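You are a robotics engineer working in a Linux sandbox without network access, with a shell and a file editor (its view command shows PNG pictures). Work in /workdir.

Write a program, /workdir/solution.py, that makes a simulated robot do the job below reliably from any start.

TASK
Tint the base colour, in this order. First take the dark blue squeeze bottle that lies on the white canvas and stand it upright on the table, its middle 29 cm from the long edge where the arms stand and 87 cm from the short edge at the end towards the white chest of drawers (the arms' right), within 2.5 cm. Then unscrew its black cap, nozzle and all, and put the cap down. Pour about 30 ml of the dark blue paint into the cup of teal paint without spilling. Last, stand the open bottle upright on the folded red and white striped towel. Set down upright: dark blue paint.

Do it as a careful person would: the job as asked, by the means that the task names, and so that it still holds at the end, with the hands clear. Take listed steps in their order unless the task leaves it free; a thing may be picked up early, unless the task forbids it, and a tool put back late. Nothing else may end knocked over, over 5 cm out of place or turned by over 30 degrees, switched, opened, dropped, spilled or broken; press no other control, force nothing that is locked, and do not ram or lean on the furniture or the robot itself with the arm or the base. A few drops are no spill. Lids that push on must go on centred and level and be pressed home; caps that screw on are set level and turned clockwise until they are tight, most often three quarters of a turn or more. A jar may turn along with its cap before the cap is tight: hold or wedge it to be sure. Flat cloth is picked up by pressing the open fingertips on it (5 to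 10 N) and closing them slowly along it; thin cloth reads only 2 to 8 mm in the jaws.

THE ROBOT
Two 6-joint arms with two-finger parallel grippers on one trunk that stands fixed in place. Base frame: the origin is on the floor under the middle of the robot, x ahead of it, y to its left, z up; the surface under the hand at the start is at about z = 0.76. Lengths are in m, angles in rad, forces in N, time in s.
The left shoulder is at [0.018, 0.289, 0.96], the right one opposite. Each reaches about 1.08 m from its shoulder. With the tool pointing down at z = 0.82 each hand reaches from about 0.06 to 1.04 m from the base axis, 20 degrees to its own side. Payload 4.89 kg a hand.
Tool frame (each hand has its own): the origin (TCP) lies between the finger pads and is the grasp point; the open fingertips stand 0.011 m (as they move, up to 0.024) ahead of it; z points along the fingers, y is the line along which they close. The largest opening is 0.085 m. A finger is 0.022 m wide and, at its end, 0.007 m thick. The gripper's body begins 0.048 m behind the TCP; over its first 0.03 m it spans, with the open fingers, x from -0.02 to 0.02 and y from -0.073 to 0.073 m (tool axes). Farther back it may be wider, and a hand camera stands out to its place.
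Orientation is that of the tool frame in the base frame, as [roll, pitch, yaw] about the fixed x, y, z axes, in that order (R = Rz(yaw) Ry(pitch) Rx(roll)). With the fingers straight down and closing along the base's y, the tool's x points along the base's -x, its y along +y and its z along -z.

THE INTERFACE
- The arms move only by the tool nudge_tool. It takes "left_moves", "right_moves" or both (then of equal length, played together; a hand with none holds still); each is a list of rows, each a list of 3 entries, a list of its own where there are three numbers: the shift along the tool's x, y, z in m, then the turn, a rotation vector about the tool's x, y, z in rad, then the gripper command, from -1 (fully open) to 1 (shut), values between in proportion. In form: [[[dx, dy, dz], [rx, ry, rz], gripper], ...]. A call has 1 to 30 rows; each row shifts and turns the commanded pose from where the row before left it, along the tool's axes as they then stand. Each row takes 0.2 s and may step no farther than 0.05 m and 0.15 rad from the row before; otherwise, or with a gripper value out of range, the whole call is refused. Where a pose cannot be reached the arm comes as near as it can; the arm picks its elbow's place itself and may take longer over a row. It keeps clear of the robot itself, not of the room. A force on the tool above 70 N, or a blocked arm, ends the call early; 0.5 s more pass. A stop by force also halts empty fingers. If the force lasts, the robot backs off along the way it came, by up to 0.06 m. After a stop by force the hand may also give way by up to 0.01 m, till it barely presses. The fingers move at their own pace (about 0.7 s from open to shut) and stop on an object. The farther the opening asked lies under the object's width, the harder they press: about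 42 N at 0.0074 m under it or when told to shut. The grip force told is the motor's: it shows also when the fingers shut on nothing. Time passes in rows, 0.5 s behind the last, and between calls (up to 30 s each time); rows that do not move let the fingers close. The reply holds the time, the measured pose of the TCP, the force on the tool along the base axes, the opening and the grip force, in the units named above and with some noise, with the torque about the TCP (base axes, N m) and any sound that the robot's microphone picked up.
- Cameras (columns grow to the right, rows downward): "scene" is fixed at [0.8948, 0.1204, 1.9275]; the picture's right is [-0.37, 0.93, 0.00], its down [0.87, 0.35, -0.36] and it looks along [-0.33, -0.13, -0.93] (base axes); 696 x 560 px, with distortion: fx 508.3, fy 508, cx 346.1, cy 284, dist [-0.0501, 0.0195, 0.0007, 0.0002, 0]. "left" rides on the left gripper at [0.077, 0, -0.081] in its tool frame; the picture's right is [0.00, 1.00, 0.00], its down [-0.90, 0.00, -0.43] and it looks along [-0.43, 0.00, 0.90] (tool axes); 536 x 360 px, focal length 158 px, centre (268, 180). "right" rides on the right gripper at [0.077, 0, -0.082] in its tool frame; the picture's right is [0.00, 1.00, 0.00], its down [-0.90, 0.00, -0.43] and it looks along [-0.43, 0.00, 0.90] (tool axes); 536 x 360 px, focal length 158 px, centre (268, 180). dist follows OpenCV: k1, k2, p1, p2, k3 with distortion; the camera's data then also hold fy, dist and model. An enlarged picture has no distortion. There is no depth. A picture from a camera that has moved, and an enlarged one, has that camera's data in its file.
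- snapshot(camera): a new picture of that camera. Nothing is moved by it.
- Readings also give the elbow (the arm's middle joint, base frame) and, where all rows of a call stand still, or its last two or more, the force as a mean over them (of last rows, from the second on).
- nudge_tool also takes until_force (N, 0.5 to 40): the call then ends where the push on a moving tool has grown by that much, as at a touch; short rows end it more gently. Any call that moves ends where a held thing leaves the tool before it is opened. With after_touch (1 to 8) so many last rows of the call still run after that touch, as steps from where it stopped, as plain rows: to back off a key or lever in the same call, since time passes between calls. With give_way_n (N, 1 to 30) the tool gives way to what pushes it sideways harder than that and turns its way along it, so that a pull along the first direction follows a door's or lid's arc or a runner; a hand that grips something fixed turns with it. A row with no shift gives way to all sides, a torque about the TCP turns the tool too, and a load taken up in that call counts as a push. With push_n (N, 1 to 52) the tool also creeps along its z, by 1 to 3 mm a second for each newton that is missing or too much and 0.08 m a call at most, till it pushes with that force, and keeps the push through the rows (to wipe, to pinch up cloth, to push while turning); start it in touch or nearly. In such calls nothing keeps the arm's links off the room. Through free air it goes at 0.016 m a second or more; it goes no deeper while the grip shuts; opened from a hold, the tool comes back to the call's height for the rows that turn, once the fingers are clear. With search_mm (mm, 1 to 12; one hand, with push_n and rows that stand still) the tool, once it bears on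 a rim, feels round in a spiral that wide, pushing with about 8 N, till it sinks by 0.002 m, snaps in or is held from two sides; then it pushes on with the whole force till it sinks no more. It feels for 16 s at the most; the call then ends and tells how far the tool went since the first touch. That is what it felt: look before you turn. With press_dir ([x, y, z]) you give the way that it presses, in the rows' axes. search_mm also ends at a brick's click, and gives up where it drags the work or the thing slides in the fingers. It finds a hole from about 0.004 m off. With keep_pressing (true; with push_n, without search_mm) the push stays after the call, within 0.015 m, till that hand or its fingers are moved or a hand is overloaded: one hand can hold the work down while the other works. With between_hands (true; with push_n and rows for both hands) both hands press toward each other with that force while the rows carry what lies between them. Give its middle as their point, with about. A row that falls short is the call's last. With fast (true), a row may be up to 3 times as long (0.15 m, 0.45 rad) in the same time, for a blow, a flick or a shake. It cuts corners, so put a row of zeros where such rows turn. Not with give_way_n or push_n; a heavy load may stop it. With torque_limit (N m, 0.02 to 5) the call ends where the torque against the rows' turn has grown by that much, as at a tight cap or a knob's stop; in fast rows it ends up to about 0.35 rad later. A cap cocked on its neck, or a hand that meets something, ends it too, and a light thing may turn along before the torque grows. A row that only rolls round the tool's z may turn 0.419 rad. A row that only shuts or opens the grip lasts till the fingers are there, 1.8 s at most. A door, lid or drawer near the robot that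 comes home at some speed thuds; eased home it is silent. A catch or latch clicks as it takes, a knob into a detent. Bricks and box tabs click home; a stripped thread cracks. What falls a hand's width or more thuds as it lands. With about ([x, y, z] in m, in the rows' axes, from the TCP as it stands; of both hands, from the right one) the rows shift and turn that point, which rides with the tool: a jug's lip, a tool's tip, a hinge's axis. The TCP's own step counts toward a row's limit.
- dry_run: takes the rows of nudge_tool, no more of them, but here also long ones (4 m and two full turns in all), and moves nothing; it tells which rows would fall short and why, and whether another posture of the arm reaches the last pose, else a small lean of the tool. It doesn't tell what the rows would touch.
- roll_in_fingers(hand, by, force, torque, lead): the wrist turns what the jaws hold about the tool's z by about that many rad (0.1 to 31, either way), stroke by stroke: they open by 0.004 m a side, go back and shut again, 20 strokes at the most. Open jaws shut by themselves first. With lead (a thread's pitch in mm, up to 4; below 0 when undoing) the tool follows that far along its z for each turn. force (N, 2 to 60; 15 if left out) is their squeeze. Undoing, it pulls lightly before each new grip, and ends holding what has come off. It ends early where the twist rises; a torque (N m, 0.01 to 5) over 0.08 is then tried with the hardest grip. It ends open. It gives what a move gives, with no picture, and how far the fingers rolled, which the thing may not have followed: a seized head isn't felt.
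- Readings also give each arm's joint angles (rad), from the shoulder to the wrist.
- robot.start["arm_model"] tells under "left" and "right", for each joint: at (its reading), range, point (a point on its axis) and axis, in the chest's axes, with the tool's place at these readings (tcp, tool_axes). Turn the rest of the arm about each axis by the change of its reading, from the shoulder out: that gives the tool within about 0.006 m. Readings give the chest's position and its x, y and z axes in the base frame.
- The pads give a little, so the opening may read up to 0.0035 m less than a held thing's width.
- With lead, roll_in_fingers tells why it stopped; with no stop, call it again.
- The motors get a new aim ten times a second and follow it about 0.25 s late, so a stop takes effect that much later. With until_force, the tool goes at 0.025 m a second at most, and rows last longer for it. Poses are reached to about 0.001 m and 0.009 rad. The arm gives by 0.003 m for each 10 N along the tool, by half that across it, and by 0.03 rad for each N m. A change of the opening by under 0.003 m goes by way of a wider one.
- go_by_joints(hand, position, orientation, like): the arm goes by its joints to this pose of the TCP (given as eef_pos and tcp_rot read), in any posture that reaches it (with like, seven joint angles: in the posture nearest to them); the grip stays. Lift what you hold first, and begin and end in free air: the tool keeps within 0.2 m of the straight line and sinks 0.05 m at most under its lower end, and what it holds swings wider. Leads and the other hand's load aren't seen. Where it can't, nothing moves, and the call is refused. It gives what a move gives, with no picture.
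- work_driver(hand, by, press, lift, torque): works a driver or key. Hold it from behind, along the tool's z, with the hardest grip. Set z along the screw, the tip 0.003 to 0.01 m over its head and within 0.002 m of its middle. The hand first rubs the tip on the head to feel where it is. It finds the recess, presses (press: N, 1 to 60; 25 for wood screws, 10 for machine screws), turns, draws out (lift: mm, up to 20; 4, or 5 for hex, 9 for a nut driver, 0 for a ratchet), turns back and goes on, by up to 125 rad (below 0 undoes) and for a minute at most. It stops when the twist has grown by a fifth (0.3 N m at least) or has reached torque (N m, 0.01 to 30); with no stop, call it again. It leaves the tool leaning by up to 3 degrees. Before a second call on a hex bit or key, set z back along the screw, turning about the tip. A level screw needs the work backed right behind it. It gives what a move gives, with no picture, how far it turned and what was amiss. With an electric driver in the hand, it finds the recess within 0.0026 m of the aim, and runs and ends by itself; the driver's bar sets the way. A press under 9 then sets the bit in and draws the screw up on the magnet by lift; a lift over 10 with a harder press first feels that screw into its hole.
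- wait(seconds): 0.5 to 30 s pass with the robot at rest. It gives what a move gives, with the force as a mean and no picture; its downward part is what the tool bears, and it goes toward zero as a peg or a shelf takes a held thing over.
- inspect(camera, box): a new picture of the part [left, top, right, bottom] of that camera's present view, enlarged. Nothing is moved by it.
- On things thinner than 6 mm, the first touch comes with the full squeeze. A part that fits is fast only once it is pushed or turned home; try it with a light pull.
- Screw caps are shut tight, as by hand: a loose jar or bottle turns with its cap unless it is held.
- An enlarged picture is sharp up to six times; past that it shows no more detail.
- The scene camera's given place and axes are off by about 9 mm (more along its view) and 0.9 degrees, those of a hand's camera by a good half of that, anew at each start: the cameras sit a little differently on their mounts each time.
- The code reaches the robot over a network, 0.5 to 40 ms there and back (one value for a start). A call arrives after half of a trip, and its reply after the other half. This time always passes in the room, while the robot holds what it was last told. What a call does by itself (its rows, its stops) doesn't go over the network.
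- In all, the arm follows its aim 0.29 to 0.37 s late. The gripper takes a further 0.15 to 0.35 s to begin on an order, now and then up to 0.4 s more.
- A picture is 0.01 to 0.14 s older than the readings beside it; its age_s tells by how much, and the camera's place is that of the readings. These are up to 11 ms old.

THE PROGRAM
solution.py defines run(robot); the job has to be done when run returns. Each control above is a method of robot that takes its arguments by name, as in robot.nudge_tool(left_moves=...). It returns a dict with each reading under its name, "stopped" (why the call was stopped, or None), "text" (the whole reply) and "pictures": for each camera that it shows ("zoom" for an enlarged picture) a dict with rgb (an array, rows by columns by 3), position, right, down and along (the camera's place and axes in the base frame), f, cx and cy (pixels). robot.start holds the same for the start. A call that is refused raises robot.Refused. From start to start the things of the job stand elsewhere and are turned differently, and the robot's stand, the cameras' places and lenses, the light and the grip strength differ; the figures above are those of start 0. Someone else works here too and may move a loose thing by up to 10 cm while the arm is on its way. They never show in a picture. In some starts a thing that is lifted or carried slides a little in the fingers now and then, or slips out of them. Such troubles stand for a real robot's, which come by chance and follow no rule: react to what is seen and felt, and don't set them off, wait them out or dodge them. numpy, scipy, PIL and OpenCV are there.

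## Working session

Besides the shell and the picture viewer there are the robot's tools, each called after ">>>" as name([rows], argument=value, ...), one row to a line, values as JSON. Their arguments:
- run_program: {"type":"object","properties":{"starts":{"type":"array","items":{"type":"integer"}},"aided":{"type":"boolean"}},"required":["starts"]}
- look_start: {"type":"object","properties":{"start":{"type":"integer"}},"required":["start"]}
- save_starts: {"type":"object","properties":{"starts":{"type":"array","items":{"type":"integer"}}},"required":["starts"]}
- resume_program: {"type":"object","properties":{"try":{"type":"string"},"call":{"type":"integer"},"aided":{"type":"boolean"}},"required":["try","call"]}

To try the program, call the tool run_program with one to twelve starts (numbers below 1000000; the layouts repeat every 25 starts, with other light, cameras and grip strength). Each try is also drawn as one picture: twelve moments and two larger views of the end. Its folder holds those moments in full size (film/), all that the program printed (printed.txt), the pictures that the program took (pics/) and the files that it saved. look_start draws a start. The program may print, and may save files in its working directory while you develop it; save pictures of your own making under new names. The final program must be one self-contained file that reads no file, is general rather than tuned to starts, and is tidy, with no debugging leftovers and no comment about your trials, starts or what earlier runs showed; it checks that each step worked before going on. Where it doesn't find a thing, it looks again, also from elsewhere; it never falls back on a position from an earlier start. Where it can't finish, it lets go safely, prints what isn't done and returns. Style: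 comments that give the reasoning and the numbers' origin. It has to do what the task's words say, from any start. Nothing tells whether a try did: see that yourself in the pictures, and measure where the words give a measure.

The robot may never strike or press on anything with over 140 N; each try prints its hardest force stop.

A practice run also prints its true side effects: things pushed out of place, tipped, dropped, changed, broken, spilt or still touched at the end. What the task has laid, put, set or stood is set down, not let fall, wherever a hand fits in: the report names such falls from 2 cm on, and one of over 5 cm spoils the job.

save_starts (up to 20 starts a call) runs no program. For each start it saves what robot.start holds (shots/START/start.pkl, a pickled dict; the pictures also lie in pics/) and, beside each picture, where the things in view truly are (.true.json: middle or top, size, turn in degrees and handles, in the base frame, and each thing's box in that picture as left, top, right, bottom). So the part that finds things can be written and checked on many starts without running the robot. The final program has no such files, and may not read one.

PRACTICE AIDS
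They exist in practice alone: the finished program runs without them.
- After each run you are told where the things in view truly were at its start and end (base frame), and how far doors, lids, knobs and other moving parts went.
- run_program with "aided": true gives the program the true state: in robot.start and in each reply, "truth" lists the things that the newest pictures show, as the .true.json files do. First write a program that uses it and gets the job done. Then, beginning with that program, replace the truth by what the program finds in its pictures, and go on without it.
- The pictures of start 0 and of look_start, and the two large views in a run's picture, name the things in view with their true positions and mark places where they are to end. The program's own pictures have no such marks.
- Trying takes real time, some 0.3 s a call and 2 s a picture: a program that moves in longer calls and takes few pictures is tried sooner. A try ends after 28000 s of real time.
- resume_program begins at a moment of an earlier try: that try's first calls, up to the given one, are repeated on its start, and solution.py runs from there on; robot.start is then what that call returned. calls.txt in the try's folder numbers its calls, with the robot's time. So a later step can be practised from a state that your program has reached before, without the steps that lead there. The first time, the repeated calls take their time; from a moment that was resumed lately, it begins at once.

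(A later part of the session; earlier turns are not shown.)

View /workdir/dev/m0.png

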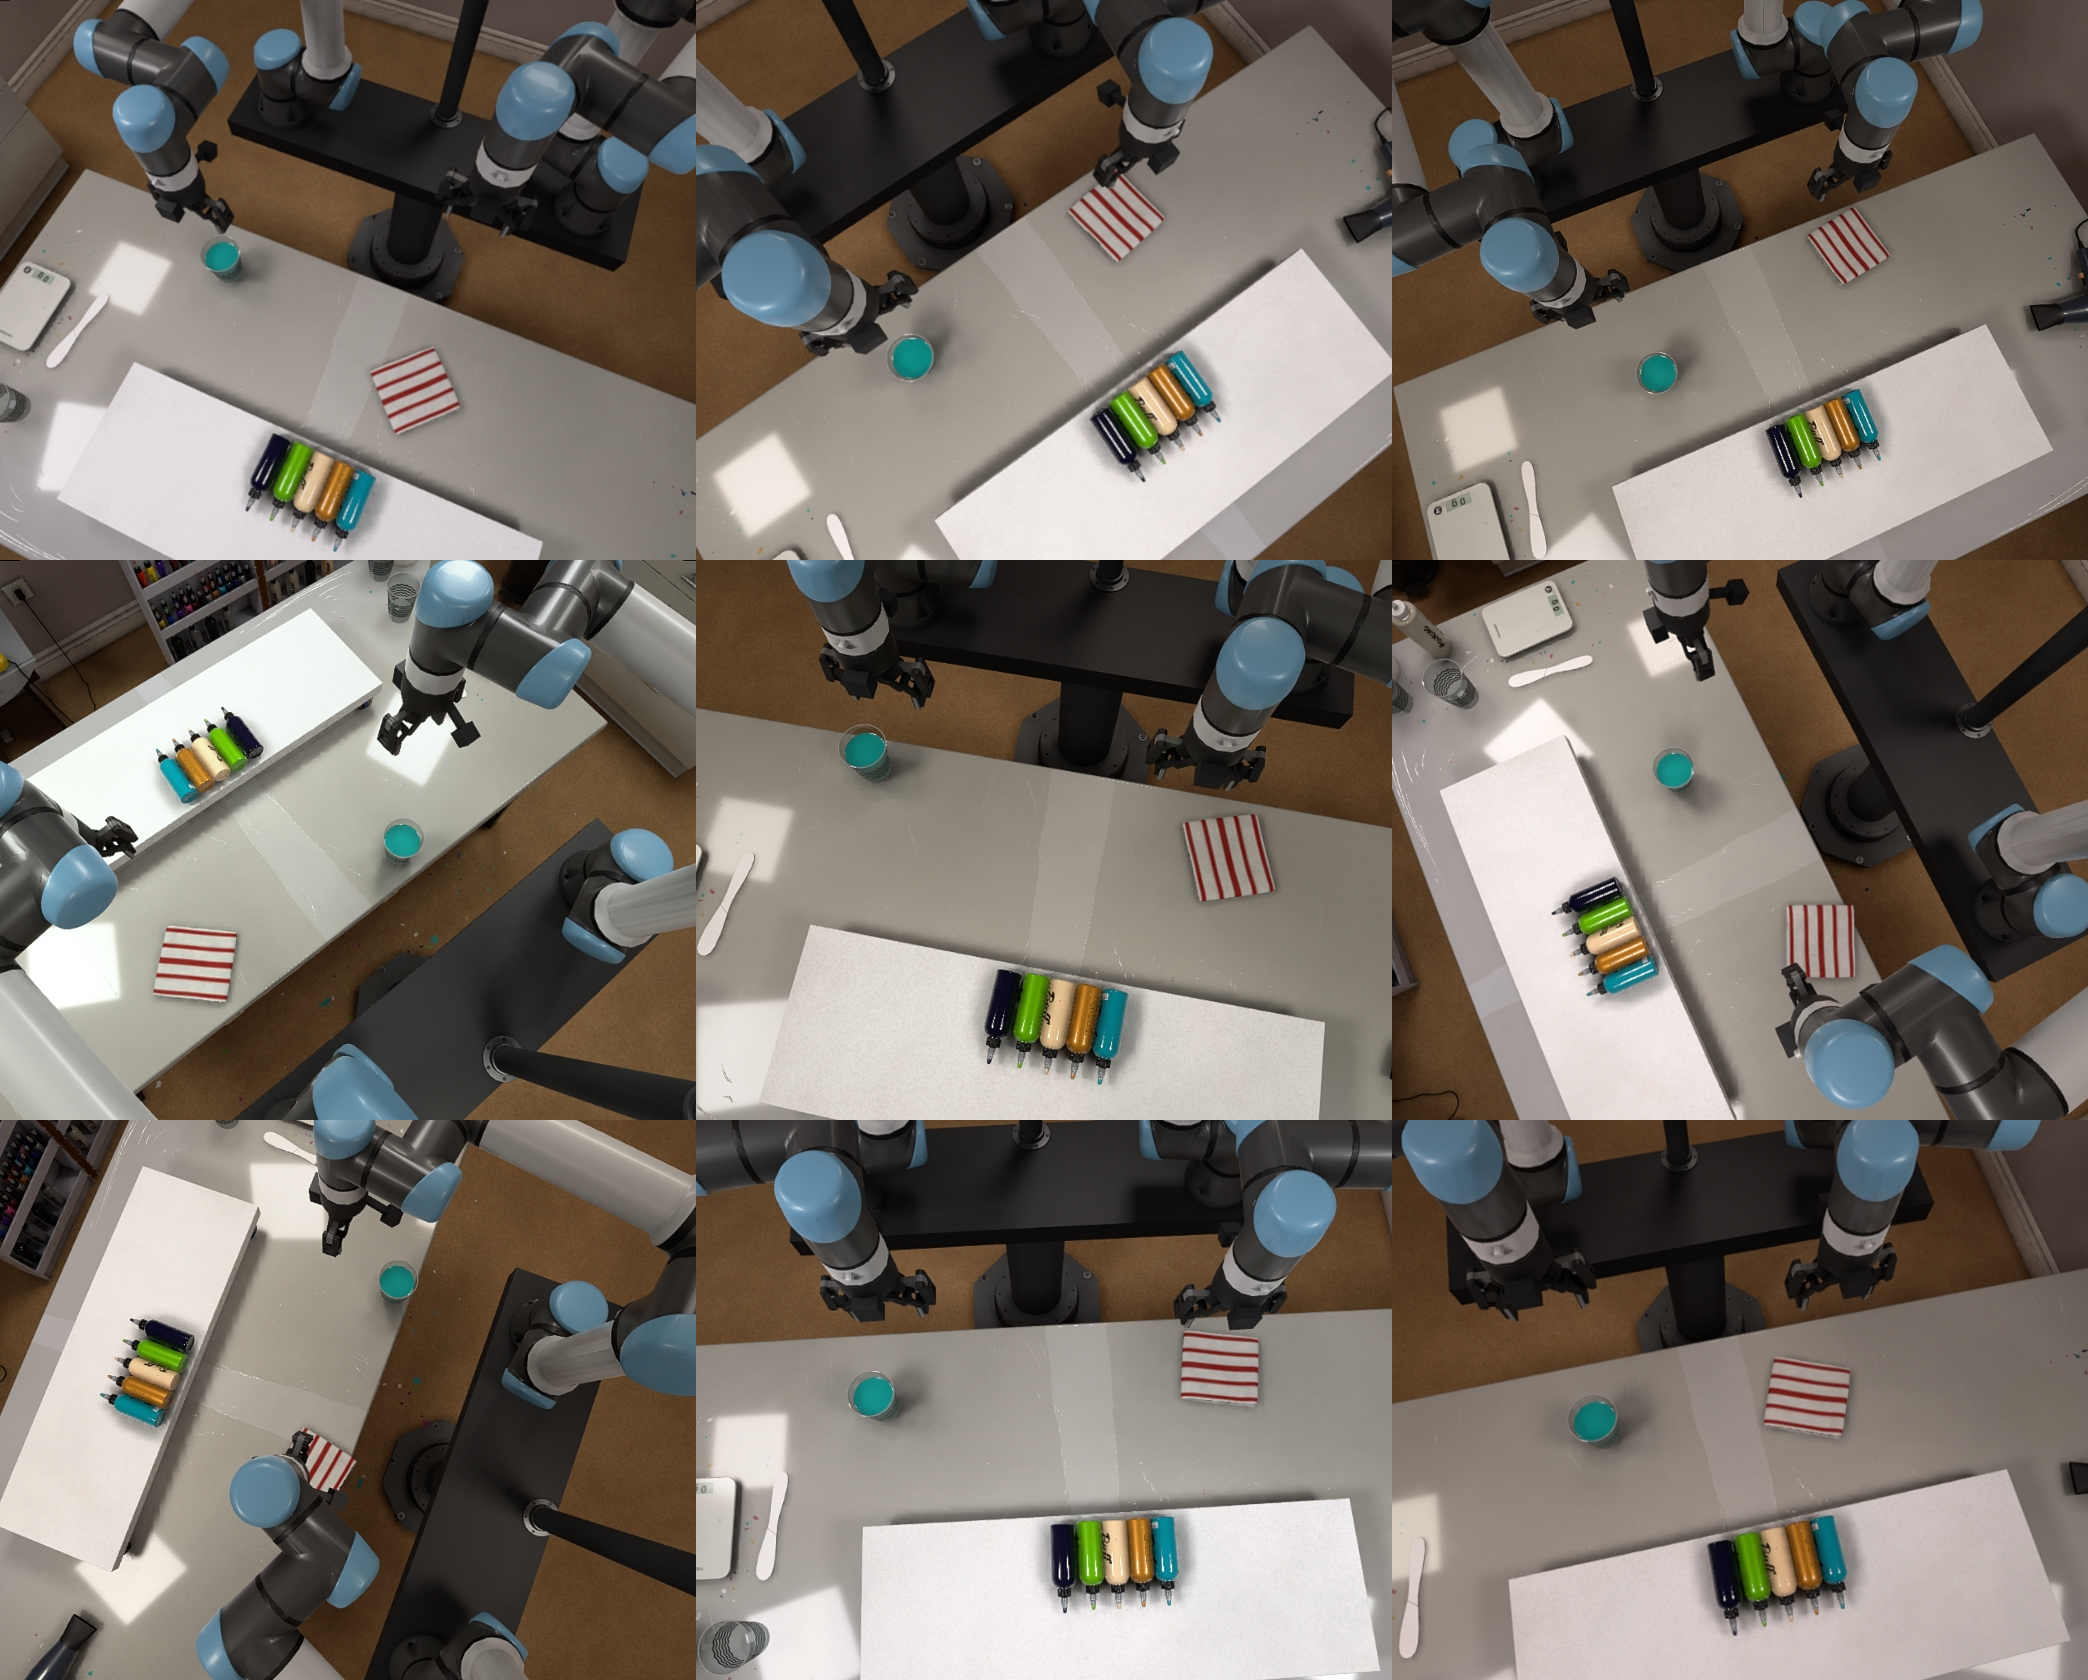

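View /workdir/dev/m9.png

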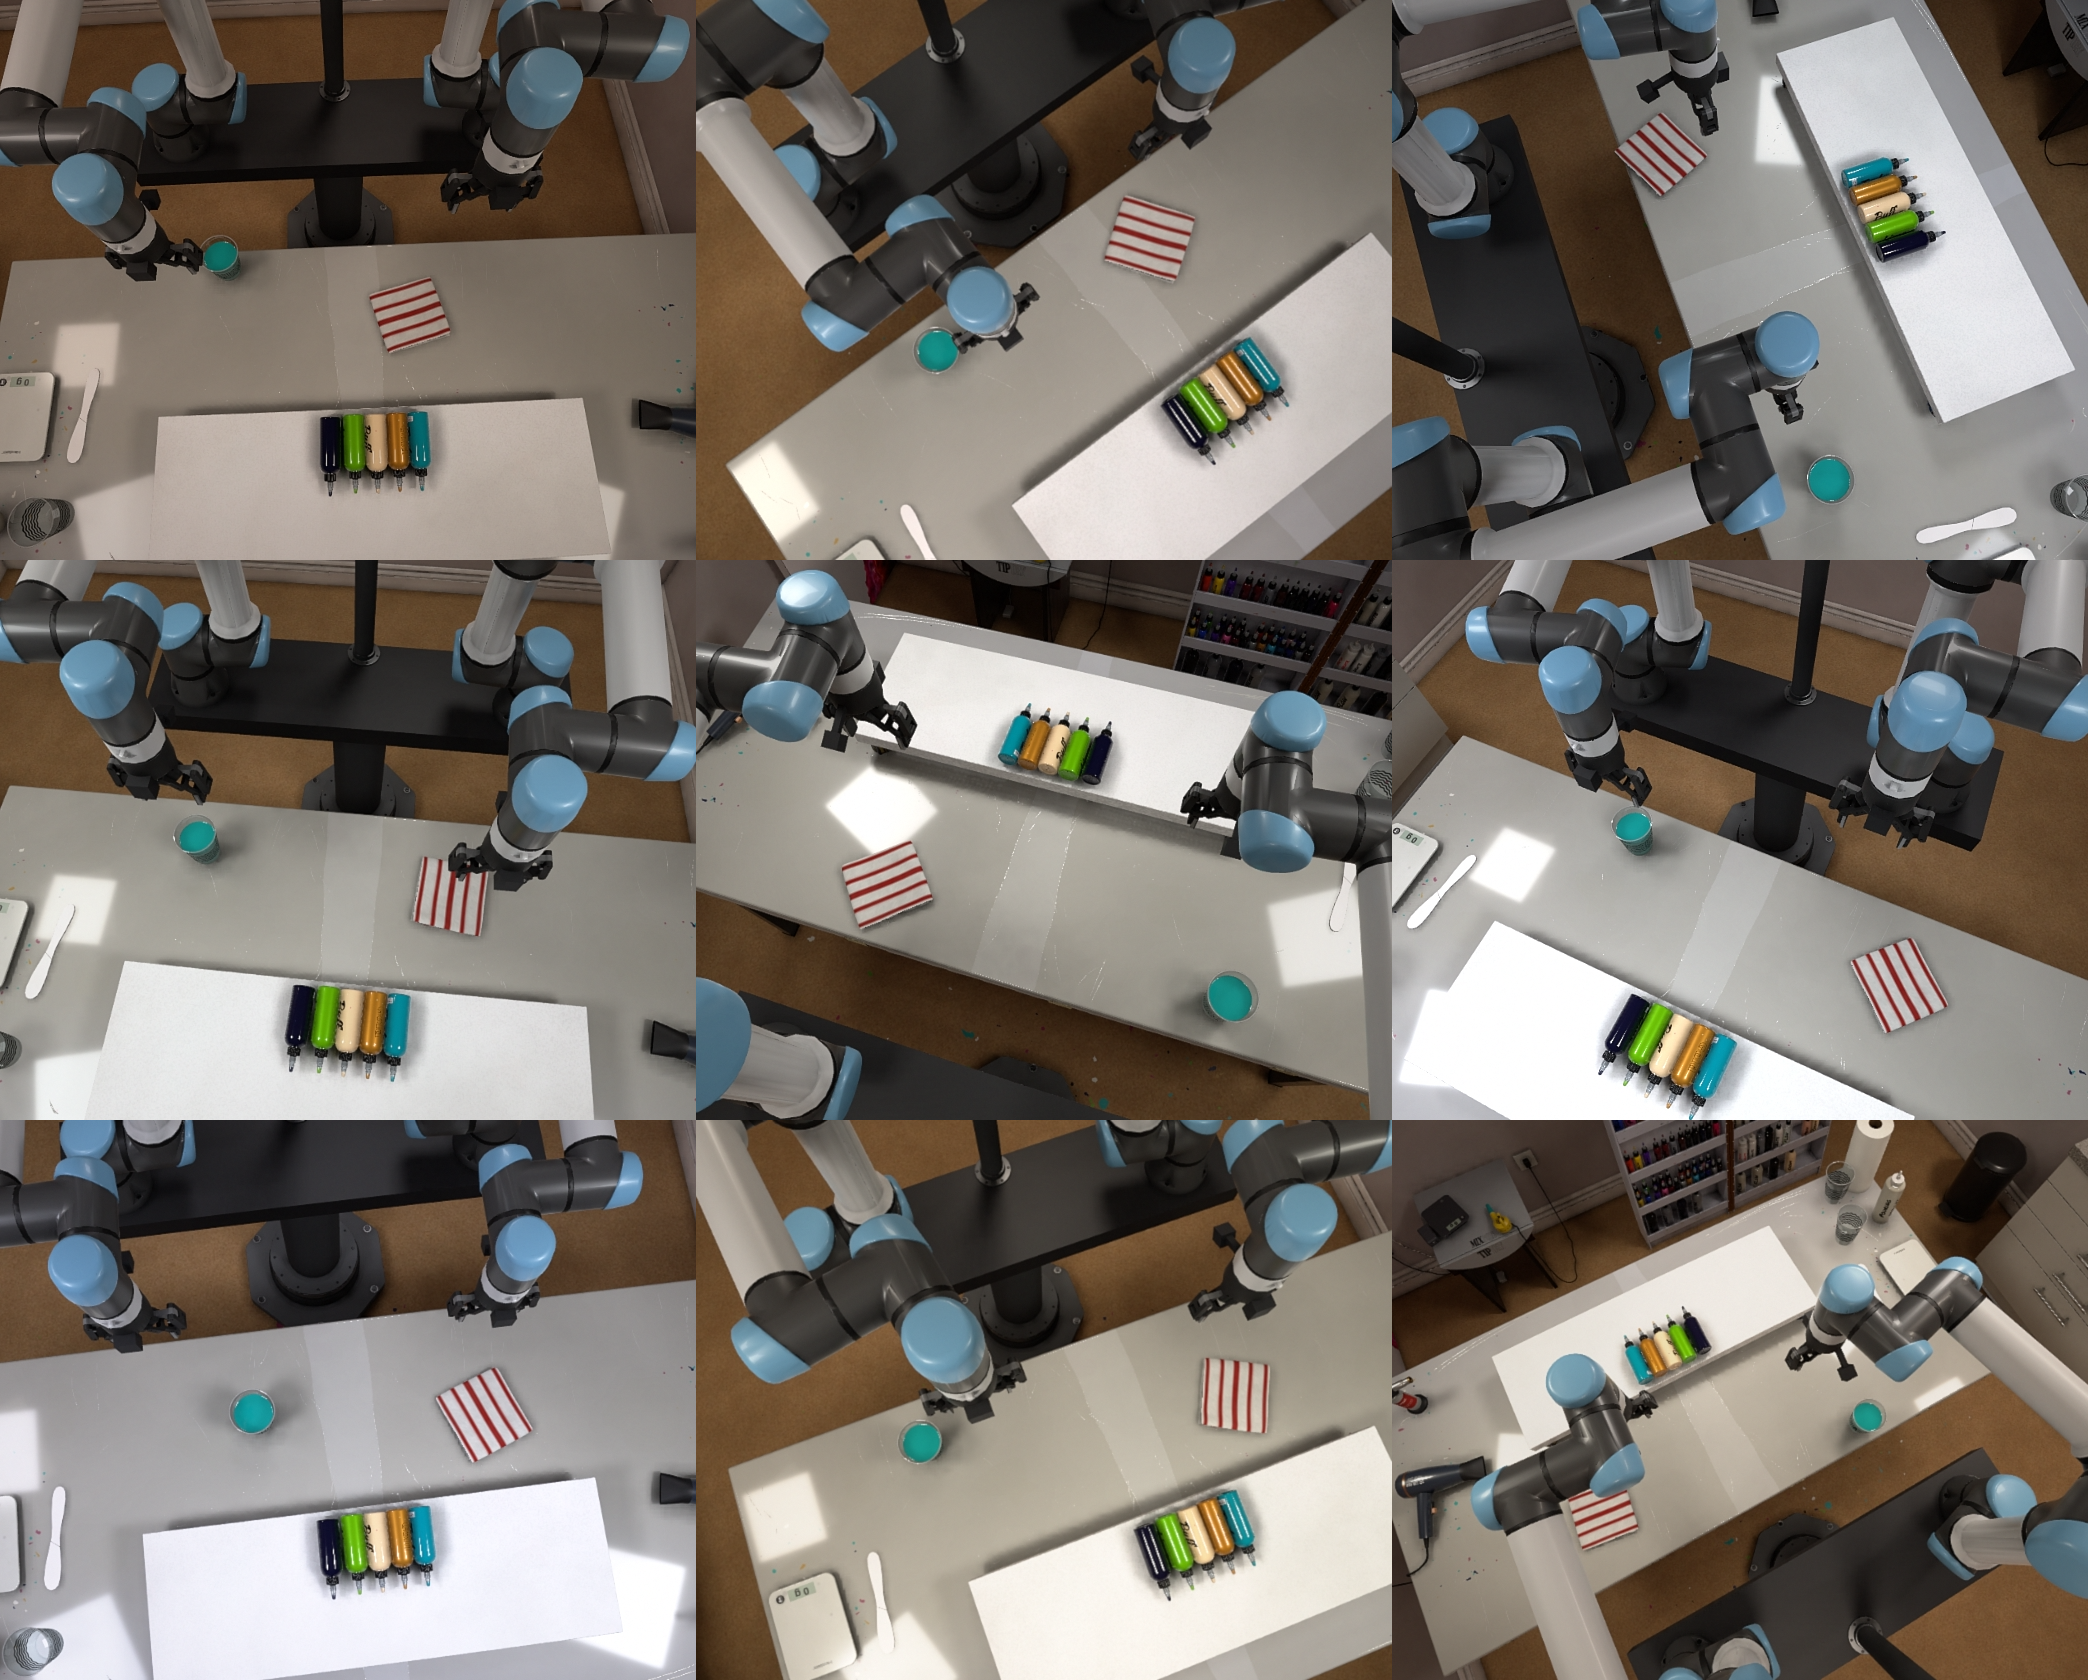

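View /workdir/dev/m18.png

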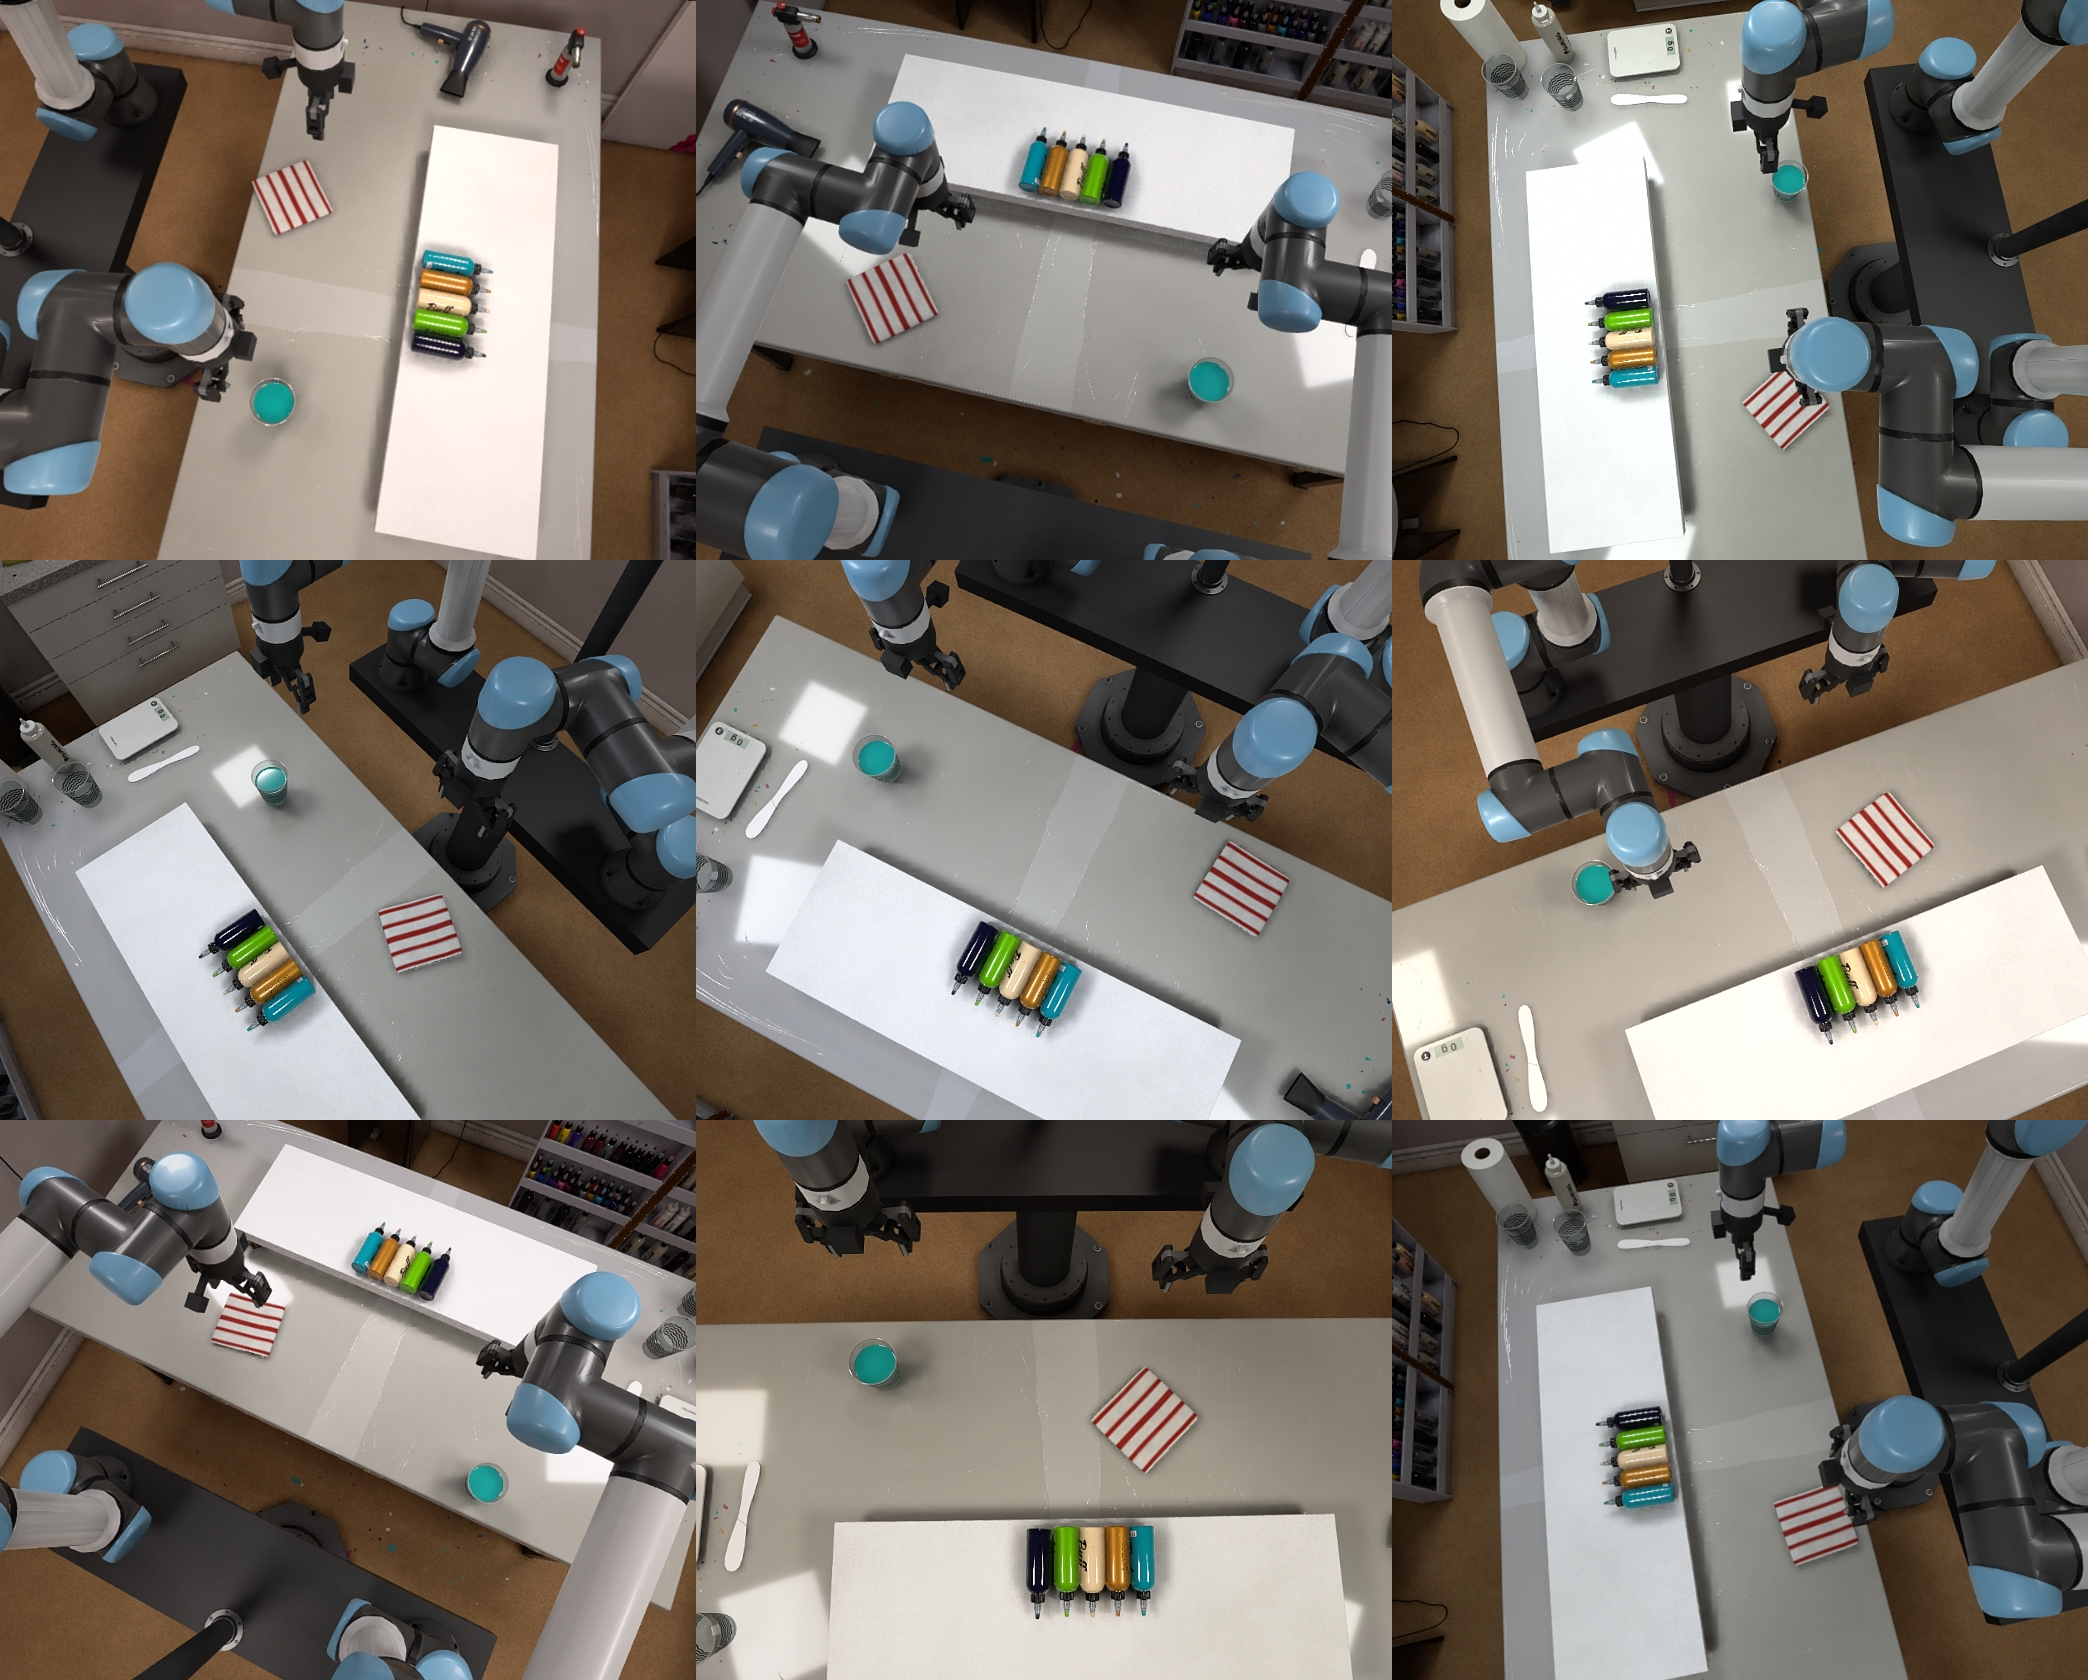

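```bash
cd /workdir && cat > dev/base.py <<'E'
import numpy as np, cv2, pickle, time
from scipy.spatial.transform import Rotation as Rot
from scipy.optimize import least_squares
np.set_printoptions(precision=4, suppress=True, linewidth=160)
def unit(v):
    v=np.asarray(v,float); return v/np.linalg.norm(v)
def rotv(v): return Rot.from_rotvec(v).as_matrix()
def logr(R): return Rot.from_matrix(R).as_rotvec()
UP=np.array([0,0,1.])
def tool(heading,slant):
    h=np.array([np.cos(heading),np.sin(heading),0]); z=h*np.cos(slant)-UP*np.sin(slant)
    y=np.cross(UP,h); return np.column_stack([np.cross(y,z),y,z])
class Kin:
    def __init__(s,start,hand):
        m=start['arm_model'][hand]; k=[0,1,3,4,5,6]
        A=np.array(start['chest axes']).T; c=np.array(start['chest position'])
        s.q0=np.array(m['at'])[k]; s.rng=np.array(m['range'])[k]
        s.pt=np.array(m['point'])[k]@A.T+c; s.ax=np.array(m['axis'])[k]@A.T; s.ax/=np.linalg.norm(s.ax,axis=1)[:,None]
        s.tcp=A@np.array(m['tcp'])+c; s.R=Rot.from_matrix(A@np.array(m['tool_axes']).T).as_matrix()
    def fk(s,q):
        R=np.eye(3); t=np.zeros(3); P=[];X=[]
        for i in range(6):
            p=R@s.pt[i]+t; a=R@s.ax[i]; P.append(p); X.append(a)
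            r=cv2.Rodrigues(a*(q[i]-s.q0[i]))[0]; R=r@R; t=r@(t-p)+p
        return R@s.tcp+t,R@s.R,np.array(P),np.array(X)
    def ik(s,p,R,q):
        q=np.array(q,float)
        for _ in range(40):
            p1,R1,P,X=s.fk(q); e=np.r_[p-p1,0.3*cv2.Rodrigues(R@R1.T)[0].ravel()]
            if np.linalg.norm(e)<2e-4: return q
            J=np.vstack([np.cross(X,p1-P).T,0.3*X.T])
            d=J.T@np.linalg.solve(J@J.T+1e-5*np.eye(6),e); d*=min(1,0.4/np.abs(d).max())
            q=np.clip(q+d,s.rng[:,0],s.rng[:,1])
        return None
class Bot:
    def __init__(s,robot):
        s.r=robot; s.last=robot.start; s.n=0
        s.grip={h:1-2*min(0.085,robot.start[h+'_finger_gap'])/0.085 for h in('left','right')}
        for h in s.grip:
            if robot.start[h+'_grasp_force']>3: s.grip[h]=1.
    def pose(s,h): return np.array(s.last[h+'_eef_pos']),Rot.from_euler('xyz',s.last[h+'_tcp_rot']).as_matrix()
    def q(s,h): return np.array(s.last[h+'_joint angles'])[[0,1,3,4,5,6]]
    def call(s,name,**k):
        r=getattr(s.r,name)(**k)
        if 'left_eef_pos' in r: s.last=r
        if r.get('stopped'): print('STOP',name,r['stopped'])
        return r
    def path(s,h,poses,step=0.04,turn=0.12,**k):
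        p,R=s.pose(h); rows=[]
        for p1,R1 in poses:
            w=logr(R.T@R1); n=max(1,int(np.ceil(max(np.linalg.norm(p1-p)/step,np.linalg.norm(w)/turn))))
            d=(p1-p)/n
            for i in range(n):
                rows.append([(R.T@d).tolist(),(w/n).tolist(),float(s.grip[h])]); R=R@rotv(w/n)
            p=np.array(p1,float)
        for i in range(0,len(rows),30):
            r=s.call('nudge_tool',**{h+'_moves':rows[i:i+30]},**k)
            if r['stopped']: break
        return r
    def go(s,h,p,R=None,**k):
        return s.path(h,[(np.array(p,float),s.pose(h)[1] if R is None else R)],**k)
    def jaw(s,h,w):
        s.grip[h]=float(np.clip(1-2*w/0.085,-1,1))
        return s.call('nudge_tool',**{h+'_moves':[[[0,0,0],[0,0,0],s.grip[h]]]})
    def keep(s,name,r):
        pickle.dump({'reply':r,'last':{k:v for k,v in s.last.items() if k!='pictures'}},open(name+'.pkl','wb'))
def thing(r,name):
    for t in r['truth']:
        if t['name']==name: return t
E
cat > dev/e1.py <<'E'
def run(robot):
    b=Bot(robot)
    print(type(robot.start.get('truth')), str(robot.start.get('truth'))[:300])
    for s in (0.5,2,5,30,30):
        t0=time.time(); r=b.call('wait',seconds=s); print(s,time.time()-t0,r['text'] if s==5 else (r['right_force'],r['right_ft_torque'],r['left_force']))
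    print({k:v for k,v in r.items() if k not in('text','pictures','truth')})
    t0=time.time(); r=b.go('right',[0.86,-0.06,0.99],tool(0,np.radians(70))); print(time.time()-t0,r['text'],list(r['pictures']))
    t0=time.time(); r=b.call('snapshot',camera='right'); print(time.time()-t0,r['text'],list(r.keys())); b.keep('a',r)
    t0=time.time(); r=b.call('inspect',camera='right',box=[208,120,348,240]); print(time.time()-t0,r['text'],{k:(v if k!='rgb' else v.shape) for k,v in r['pictures']['zoom'].items()}); b.keep('b',r)
    r=b.go('right',[0.93,-0.10,0.95],tool(np.radians(60),np.radians(50)))
    r=b.call('inspect',camera='right',box=[168,100,368,260]); b.keep('c',r)
    r=b.go('right',[0.6,-0.1,1.05],tool(0,np.radians(90)))
    r=b.go('left',[0.6,0.1,1.15],tool(np.radians(-90),np.radians(50)))
    r=b.call('inspect',camera='left',box=[168,60,368,260]); b.keep('d',r)
    r=b.call('dry_run',right_moves=[[[-0.6,0,0],[0,0,0],-1]]); print(r['text'], list(r.keys()))
E
cat dev/base.py dev/e1.py > solution.py
```

```text
(no output)
```

>>> run_program(starts=[0], aided=true)

```text
start 0: the program ran to its end; ended at 82 s after 14 calls; force stops 0; side effects: none; picture: runs/004_start0/film.png
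truly, at the start (base frame, m): dark blue paint bottle middle [0.926, -0.041, 0.87], turned -92.0 degrees; table middle top [0.755, 0.05, 0.76], turned -90.0 degrees; paint cup middle [0.553, -0.346, 0.816], turned -87.0 degrees; folded tea towel middle [0.65, 0.181, 0.768], turned -136.0 degrees
truly, at the end (base frame, m): dark blue paint bottle middle [0.926, -0.041, 0.87], turned -92.0 degrees; table middle top [0.755, 0.05, 0.76], turned -90.0 degrees; paint cup middle [0.553, -0.346, 0.816], turned -87.0 degrees; folded tea towel middle [0.65, 0.181, 0.768], turned -136.0 degrees; green paint bottle middle [0.923, 0.009, 0.87], turned -91.0 degrees; cream paint bottle middle [0.924, 0.053, 0.87], turned -91.0 degrees; gold paint bottle middle [0.923, 0.097, 0.87], turned -91.0 degrees; teal paint bottle middle [0.924, 0.142, 0.87], turned -91.0 degrees; dark blue paint bottle cap middle [0.983, -0.042, 0.87], turned -92.0 degrees; green paint bottle cap middle [0.98, 0.008, 0.87], turned -91.0 degrees; dark blue paint bottle nozzle middle [1.001, -0.043, 0.87], turned to 0.0 degrees (shut 0.0, open 180.0); green paint bottle nozzle middle [0.998, 0.007, 0.87], turned to 0.0 degrees (shut 0.0, open 180.0); cream paint bottle cap middle [0.981, 0.052, 0.87], turned -91.0 degrees
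truly, parts that move: dark blue paint bottle nozzle turns from 0 (shut) to 180 (open) degrees: 0 at the start, 0 to 0 on the way, 0 at the end; green paint bottle nozzle turns from 0 (shut) to 180 (open) degrees: 0 at the start, 0 to 0 on the way, 0 at the end; cream paint bottle nozzle turns from 0 (shut) to 180 (open) degrees: 0 at the start, 0 to 0 on the way, 0 at the end; gold paint bottle nozzle turns from 0 (shut) to 180 (open) degrees: -0 at the start, -0 to -0 on the way, -0 at the end
xes: [[1.0, 0.0, 0.0], [0.0, 1.0, 0.0], [0.0, 0.0, 1.0]]
30 30.2842059135437 ([0.3, -1.0, -0.1], [0.0, -0.02, 0.03], [-0.6, 0.2, 0.2])
30 24.214683771133423 ([-0.1, -0.5, 0.3], [0.01, 0.0, 0.03], [0.9, -1.0, 1.4])
{'stopped': None, 't': 70.0, 'left_eef_pos': [0.4488, 0.1537, 1.2109], 'left_tcp_rot': [3.141, 0.0, -3.141], 'left_force': [0.9, -1.0, 1.4], 'left_mean force': [-0.02, -0.05, -0.06], 'left_ft_torque': [0.02, 0.0, -0.02], 'left_finger_gap': 0.0848, 'left_grasp_force': 0.0, 'left_joint angles': [0.312, -0.08, 0.0, 1.475, 1.393, 1.571, 0.312], 'left_elbow': [0.0223, 0.4204, 1.382], 'right_eef_pos': [0.5869, -0.3033, 1.1221], 'right_tcp_rot': [-3.141, 0.0, 3.142], 'right_force': [-0.1, -0.5, 0.3], 'right_mean force': [0.02, 0.03, -0.02], 'right_ft_torque': [0.01, 0.0, 0.03], 'right_finger_gap': 0.0849, 'right_grasp_force': 0.1, 'right_joint angles': [-0.033, 0.073, 0.0, 1.548, 1.621, 1.571, -0.033], 'right_elbow': [0.0916, -0.416, 1.3862], 'chest position': [0.0001, 0.0001, 0.9599], 'chest axes': [[1.0, 0.0, 0.0], [0.0, 1.0, 0.0], [0.0, 0.0, 1.0]]}
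4.3302130699157715 t: 72.7
left_eef_pos: [0.4485, 0.1537, 1.211]
left_tcp_rot: [3.141, 0.0, -3.141]
left_force: [0.2, 0.1, 0.5]
left_ft_torque: [0.01, -0.03, 0.02]
left_finger_gap: 0.0848
left_grasp_force: 0.1
left_joint angles: [0.312, -0.08, 0.0, 1.475, 1.395, 1.571, 0.312]
left_elbow: [0.0223, 0.4204, 1.382]
right_eef_pos: [0.8584, -0.0614, 0.9902]
right_tcp_rot: [-3.136, 0.347, 3.141]
right_force: [0.3, 0.6, -0.1]
right_ft_torque: [0.0, 0.03, 0.0]
right_finger_gap: 0.0849
right_grasp_force: 0.1
right_joint angles: [0.297, 0.815, 0.0, 0.927, 2.073, 1.676, 0.279]
right_elbow: [0.3512, -0.3243, 1.2546]
right joints allow a turn about the tool's z of: [2.793, -3.316]
chest position: [0.0, 0.0001, 0.9599]
chest axes: [[1.0, 0.0001, 0.0001], [-0.0001, 1.0, 0.0], [-0.0001, 0.0, 1.0]] []
0.7802944183349609 taken ['stopped', 'text', 'taken', 'truth', 'pictures']
0.6836555004119873 3.00 times; it has an f, cx and cy of its own {'position': array([ 0.759 , -0.0606,  1.0397]), 'right': array([ 0.0018,  1.    , -0.0048]), 'down': array([0.702 , 0.0022, 0.7122]), 'along': array([ 0.7122, -0.0047, -0.702 ]), 'f': 473.9, 'cx': 238.0, 'cy': 180.0, 'age_s': 0.046, 'rgb': (360, 536, 3)}
right hand would fall short: row 1 (row 1: joint 3 at its end (1 is at the shoulder); short by 0.345 m and 0.0 rad; no clear posture reaches the last pose from here) ['stopped', 'text', 'right hand would fall short', 'truth', 'pictures']
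```

```bash
cd /workdir && ls -R runs/004_start0 | head -50; head -c 1800 runs/004_start0/printed.txt; cat runs/004_start0/calls.txt | cut -c1-200
```

```text
runs/004_start0:
a.pkl
b.pkl
c.pkl
calls.txt
d.pkl
film
film.png
pics
printed.txt
solution.py

runs/004_start0/film:
00_0s.png
01_9s.png
02_9s.png
03_40s.png
04_40s.png
05_70s.png
06_70s.png
07_75s.png
08_75s.png
09_82s.png
10_82s.png
11_82s.png

runs/004_start0/pics:
000_left.json
000_left.png
000_right.json
000_right.png
000_scene.json
000_scene.png
010_right.json
010_right.png
011_zoom.json
011_zoom.png
014_zoom.json
014_zoom.png
018_zoom.json
018_zoom.png
<class 'list'> [{'name': 'dark blue paint bottle', 'centre': [0.926, -0.041, 0.87], 'size': [0.044, 0.043, 0.122], 'yaw': -92.0, 'tilt': 90, 'foot_top_z': [0.848, 0.892]}, {'name': 'table middle', 'top': [0.755, 0.05, 0.76], 'size': [0.84, 0.14], 'yaw': -90.0}, {'name': 'paint cup', 'centre': [0.553, -0.346, 0.816
0.5 1.3219428062438965 ([-0.7, 0.0, -0.7], [0.0, -0.01, 0.0], [0.2, -0.2, 0.5])
2 1.9868340492248535 ([-0.5, 0.7, -0.1], [0.02, 0.03, -0.01], [-0.1, -0.6, 0.1])
5 4.186209201812744 t: 9.0
left_eef_pos: [0.4488, 0.1537, 1.2109]
left_tcp_rot: [3.141, 0.0, -3.141]
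left_force: [0.7, -0.3, 0.6]
left_mean force: [0.0, 0.06, 0.09]
left_ft_torque: [0.02, -0.03, 0.02]
left_finger_gap: 0.0848
left_grasp_force: 0.0
left_joint angles: [0.312, -0.08, 0.0, 1.475, 1.393, 1.571, 0.312]
left_elbow: [0.0223, 0.4204, 1.382]
right_eef_pos: [0.5869, -0.3033, 1.1221]
right_tcp_rot: [-3.141, 0.0, 3.142]
right_force: [-0.4, 0.1, 0.8]
right_mean force: [0.0, 0.02, -0.08]
right_ft_torque: [-0.01, -0.02, -0.04]
right_finger_gap: 0.0849
right_grasp_force: 0.0
right_joint angles: [-0.033, 0.073, 0.0, 1.548, 1.621, 1.571, -0.033]
right_elbow: [0.0916, -0.416, 1.3862]
chest position: [0.0001, 0.0001, 0.9599]
chest axes: [[1.0, 0.0, 0.0], [0.0, 1.0, 0.0], [0.0, 0.0, 1.0]]
30 30.2842059135437 ([0.3, -1.0, -0.1], [0.0, -0.02, 0.03], [-0.6, 0.2, 0.2])
30 24.214683771133423 ([-0.1, -0.5, 0.3], [0.01, 0.0, 0.03], [0.9, -1.0, 1.4])
{'stopped': None, 't': 70.0, 'left_eef_pos': [0.4488, 0.1537, 1.2109], 'left_tcp_rot': [3.141, 0.0, -3.141], 'left_force': [0.9, -1.0, 1.4], 'left_mean force': [-0.02, -0.05, -0.06], 'left_ft_torque': [0.02, 0.0, -0.02], 'left_finger_gap': 0.0848, 'left_grasp_force': 0.0, 'left_joint angles': [0.312, -0.08, 0.0, 1.475, 1.393, 1.571, 0.312], 'left_elbow': [0.0223, 0.42041 1.0 s wait
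2 3.5 s wait
3 9.0 s wait
4 39.5 s wait
5 70.0 s wait
6 72.7 s nudge_tool
7 72.7 s snapshot
8 72.7 s inspect
9 75.3 s nudge_tool
10 75.3 s inspect
11 78.2 s nudge_tool
12 81.8 s nudge_tool
13 81.8 s inspect
14 81.8 s dry_run
```

```bash
cd /workdir && cat > dev/mont.py <<'E'
import sys
from PIL import Image, ImageDraw
# usage: mont.py out cols files...
out=sys.argv[1]; cols=int(sys.argv[2]); fs=sys.argv[3:]
ims=[Image.open(f).convert('RGB') for f in fs]
w=max(i.width for i in ims); h=max(i.height for i in ims)
W=Image.new('RGB',(w*cols,h*((len(ims)+cols-1)//cols)))
for k,(i,f) in enumerate(zip(ims,fs)):
    ImageDraw.Draw(i).text((3,3),f.split('/')[-1],fill=(255,255,0))
    W.paste(i,((k%cols)*w,(k//cols)*h))
W.save(out)
E
cd runs/004_start0/pics; python3 /workdir/dev/mont.py /workdir/dev/v.png 2 010_right.png 011_zoom.png 014_zoom.png 018_zoom.png
```

```text
(no output)
```

View /workdir/dev/v.png

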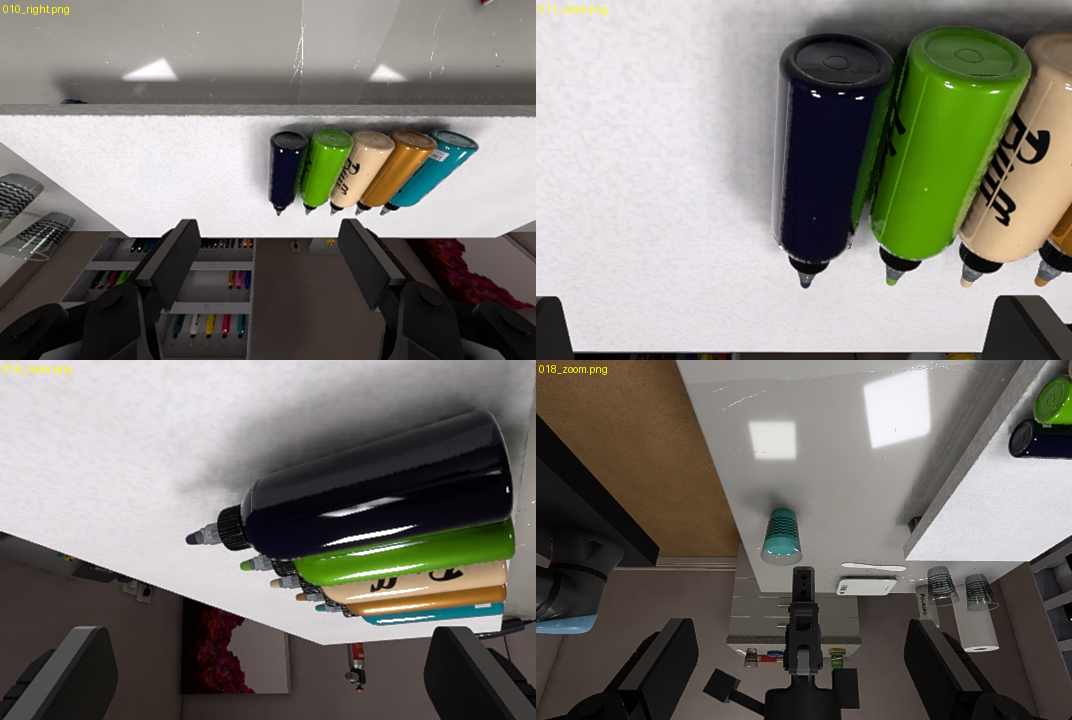

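```bash
cd /workdir && cat >> dev/base.py <<'E'
def brief(b,h,tag=''):
    r=b.last; print(tag,'t',r['t'],'pos',r[h+'_eef_pos'],'F',r[h+'_force'],r.get(h+'_mean force'),'T',r[h+'_ft_torque'],'gap',r[h+'_finger_gap'],'g',r[h+'_grasp_force'],'q',r[h+'_joint angles'])
def show(r,names=('dark blue paint bottle','green paint bottle','dark blue paint bottle cap','paint cup')):
    for t in r.get('truth',[]):
        if t['name'] in names: print('   ',t)
def fine(b,h,p,R,**k):
    b.go(h,p,R,**k)
    p1,R1=b.pose(h); print('   miss',(p1-p)*1000,logr(R1@R.T))
    if np.linalg.norm(p1-p)>0.0007:
        b.go(h,p,R); p1,R1=b.pose(h); print('   miss2',(p1-p)*1000,logr(R1@R.T))
def lying(axis,side,lean):
    # tool for a lying bottle: camera on the foot side, leaning towards the foot by lean, rolled about the axis by side
    hd=np.arctan2(axis[1],axis[0])
    return rotv(np.array(axis)*side)@tool(hd,np.pi/2+lean)
E
cat > dev/e2.py <<'E'
def run(robot):
    b=Bot(robot); h='right'; D=np.radians
    t=thing(robot.start,'dark blue paint bottle'); c=np.array(t['centre']); a=np.array([np.cos(D(-1.5)),np.sin(D(-1.5)),0])
    R=lying(a,D(30),0); print(R)
    g=c-0.012*a; p=g-0.015*R[:,2]
    b.grip[h]=1-2*0.051/0.085
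    fine(b,h,p-0.06*R[:,2]-[0.02,0,0],R); brief(b,h,'pre')
    fine(b,h,p-0.02*R[:,2],R); brief(b,h,'pre')
    b.call('snapshot',camera='right')
    b.go(h,p,R,step=0.005,until_force=5); brief(b,h,'in')
    b.call('inspect',camera='right',box=[168,140,368,274])
    b.jaw(h,0); brief(b,h,'shut'); show(b.call('snapshot',camera='right'))
    b.go(h,p+[-0.005,-0.01,0.03],R,step=0.01); b.call('wait',seconds=3); brief(b,h,'up'); show(b.call('snapshot',camera='right'))
    a2=np.array([np.cos(D(60)),np.sin(D(60)),0]); R2=lying(a2,0,0); g2=np.array([0.64,-0.05,0.782])
    b.go(h,g2+[0,0,0.14],R2,step=0.03)
    b.go(h,g2+[0,0,0.025],R2,step=0.03); brief(b,h,'above')
    r=b.go(h,g2+[0,0,0.008],R2,step=0.002,until_force=3); print(r['text']); show(b.call('snapshot',camera='right'))
    b.jaw(h,0.052); brief(b,h,'open'); show(b.call('snapshot',camera='right'))
    R3=lying(a2,0,D(35)); p3=g2-0.007*R3[:,2]
    fine(b,h,p3,R3); brief(b,h,'regrasp'); show(b.call('snapshot',camera='right'))
    b.jaw(h,0); brief(b,h,'shut'); show(b.call('snapshot',camera='right'))
    b.go(h,p3+[0,0,0.08],R3,step=0.02)
    R4=tool(D(100),D(35)); G=np.array([0.715,0,0.76+0.049]); p4=G-0.007*R4[:,2]
    b.path(h,[(p3+[0,0,0.1],tool(D(80),D(80))),(p4+[0,0,0.05],R4)],step=0.02); brief(b,h,'upright'); show(b.call('snapshot',camera='right'))
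    b.go(h,p4+[0,0,0.012],R4)
    r=b.go(h,p4-[0,0,0.008],R4,step=0.002,until_force=3); brief(b,h,'down'); show(b.call('snapshot',camera='right'))
    b.jaw(h,0.065); brief(b,h,'open'); show(b.call('snapshot',camera='right'))
    b.go('left',[0.715,0.10,0.97],tool(D(-90),D(70)))
    show(b.call('snapshot',camera='left'))
    show(b.call('inspect',camera='left',box=[188,120,348,240]))
E
cat dev/base.py dev/e2.py > solution.py
```

```text
(no output)
```

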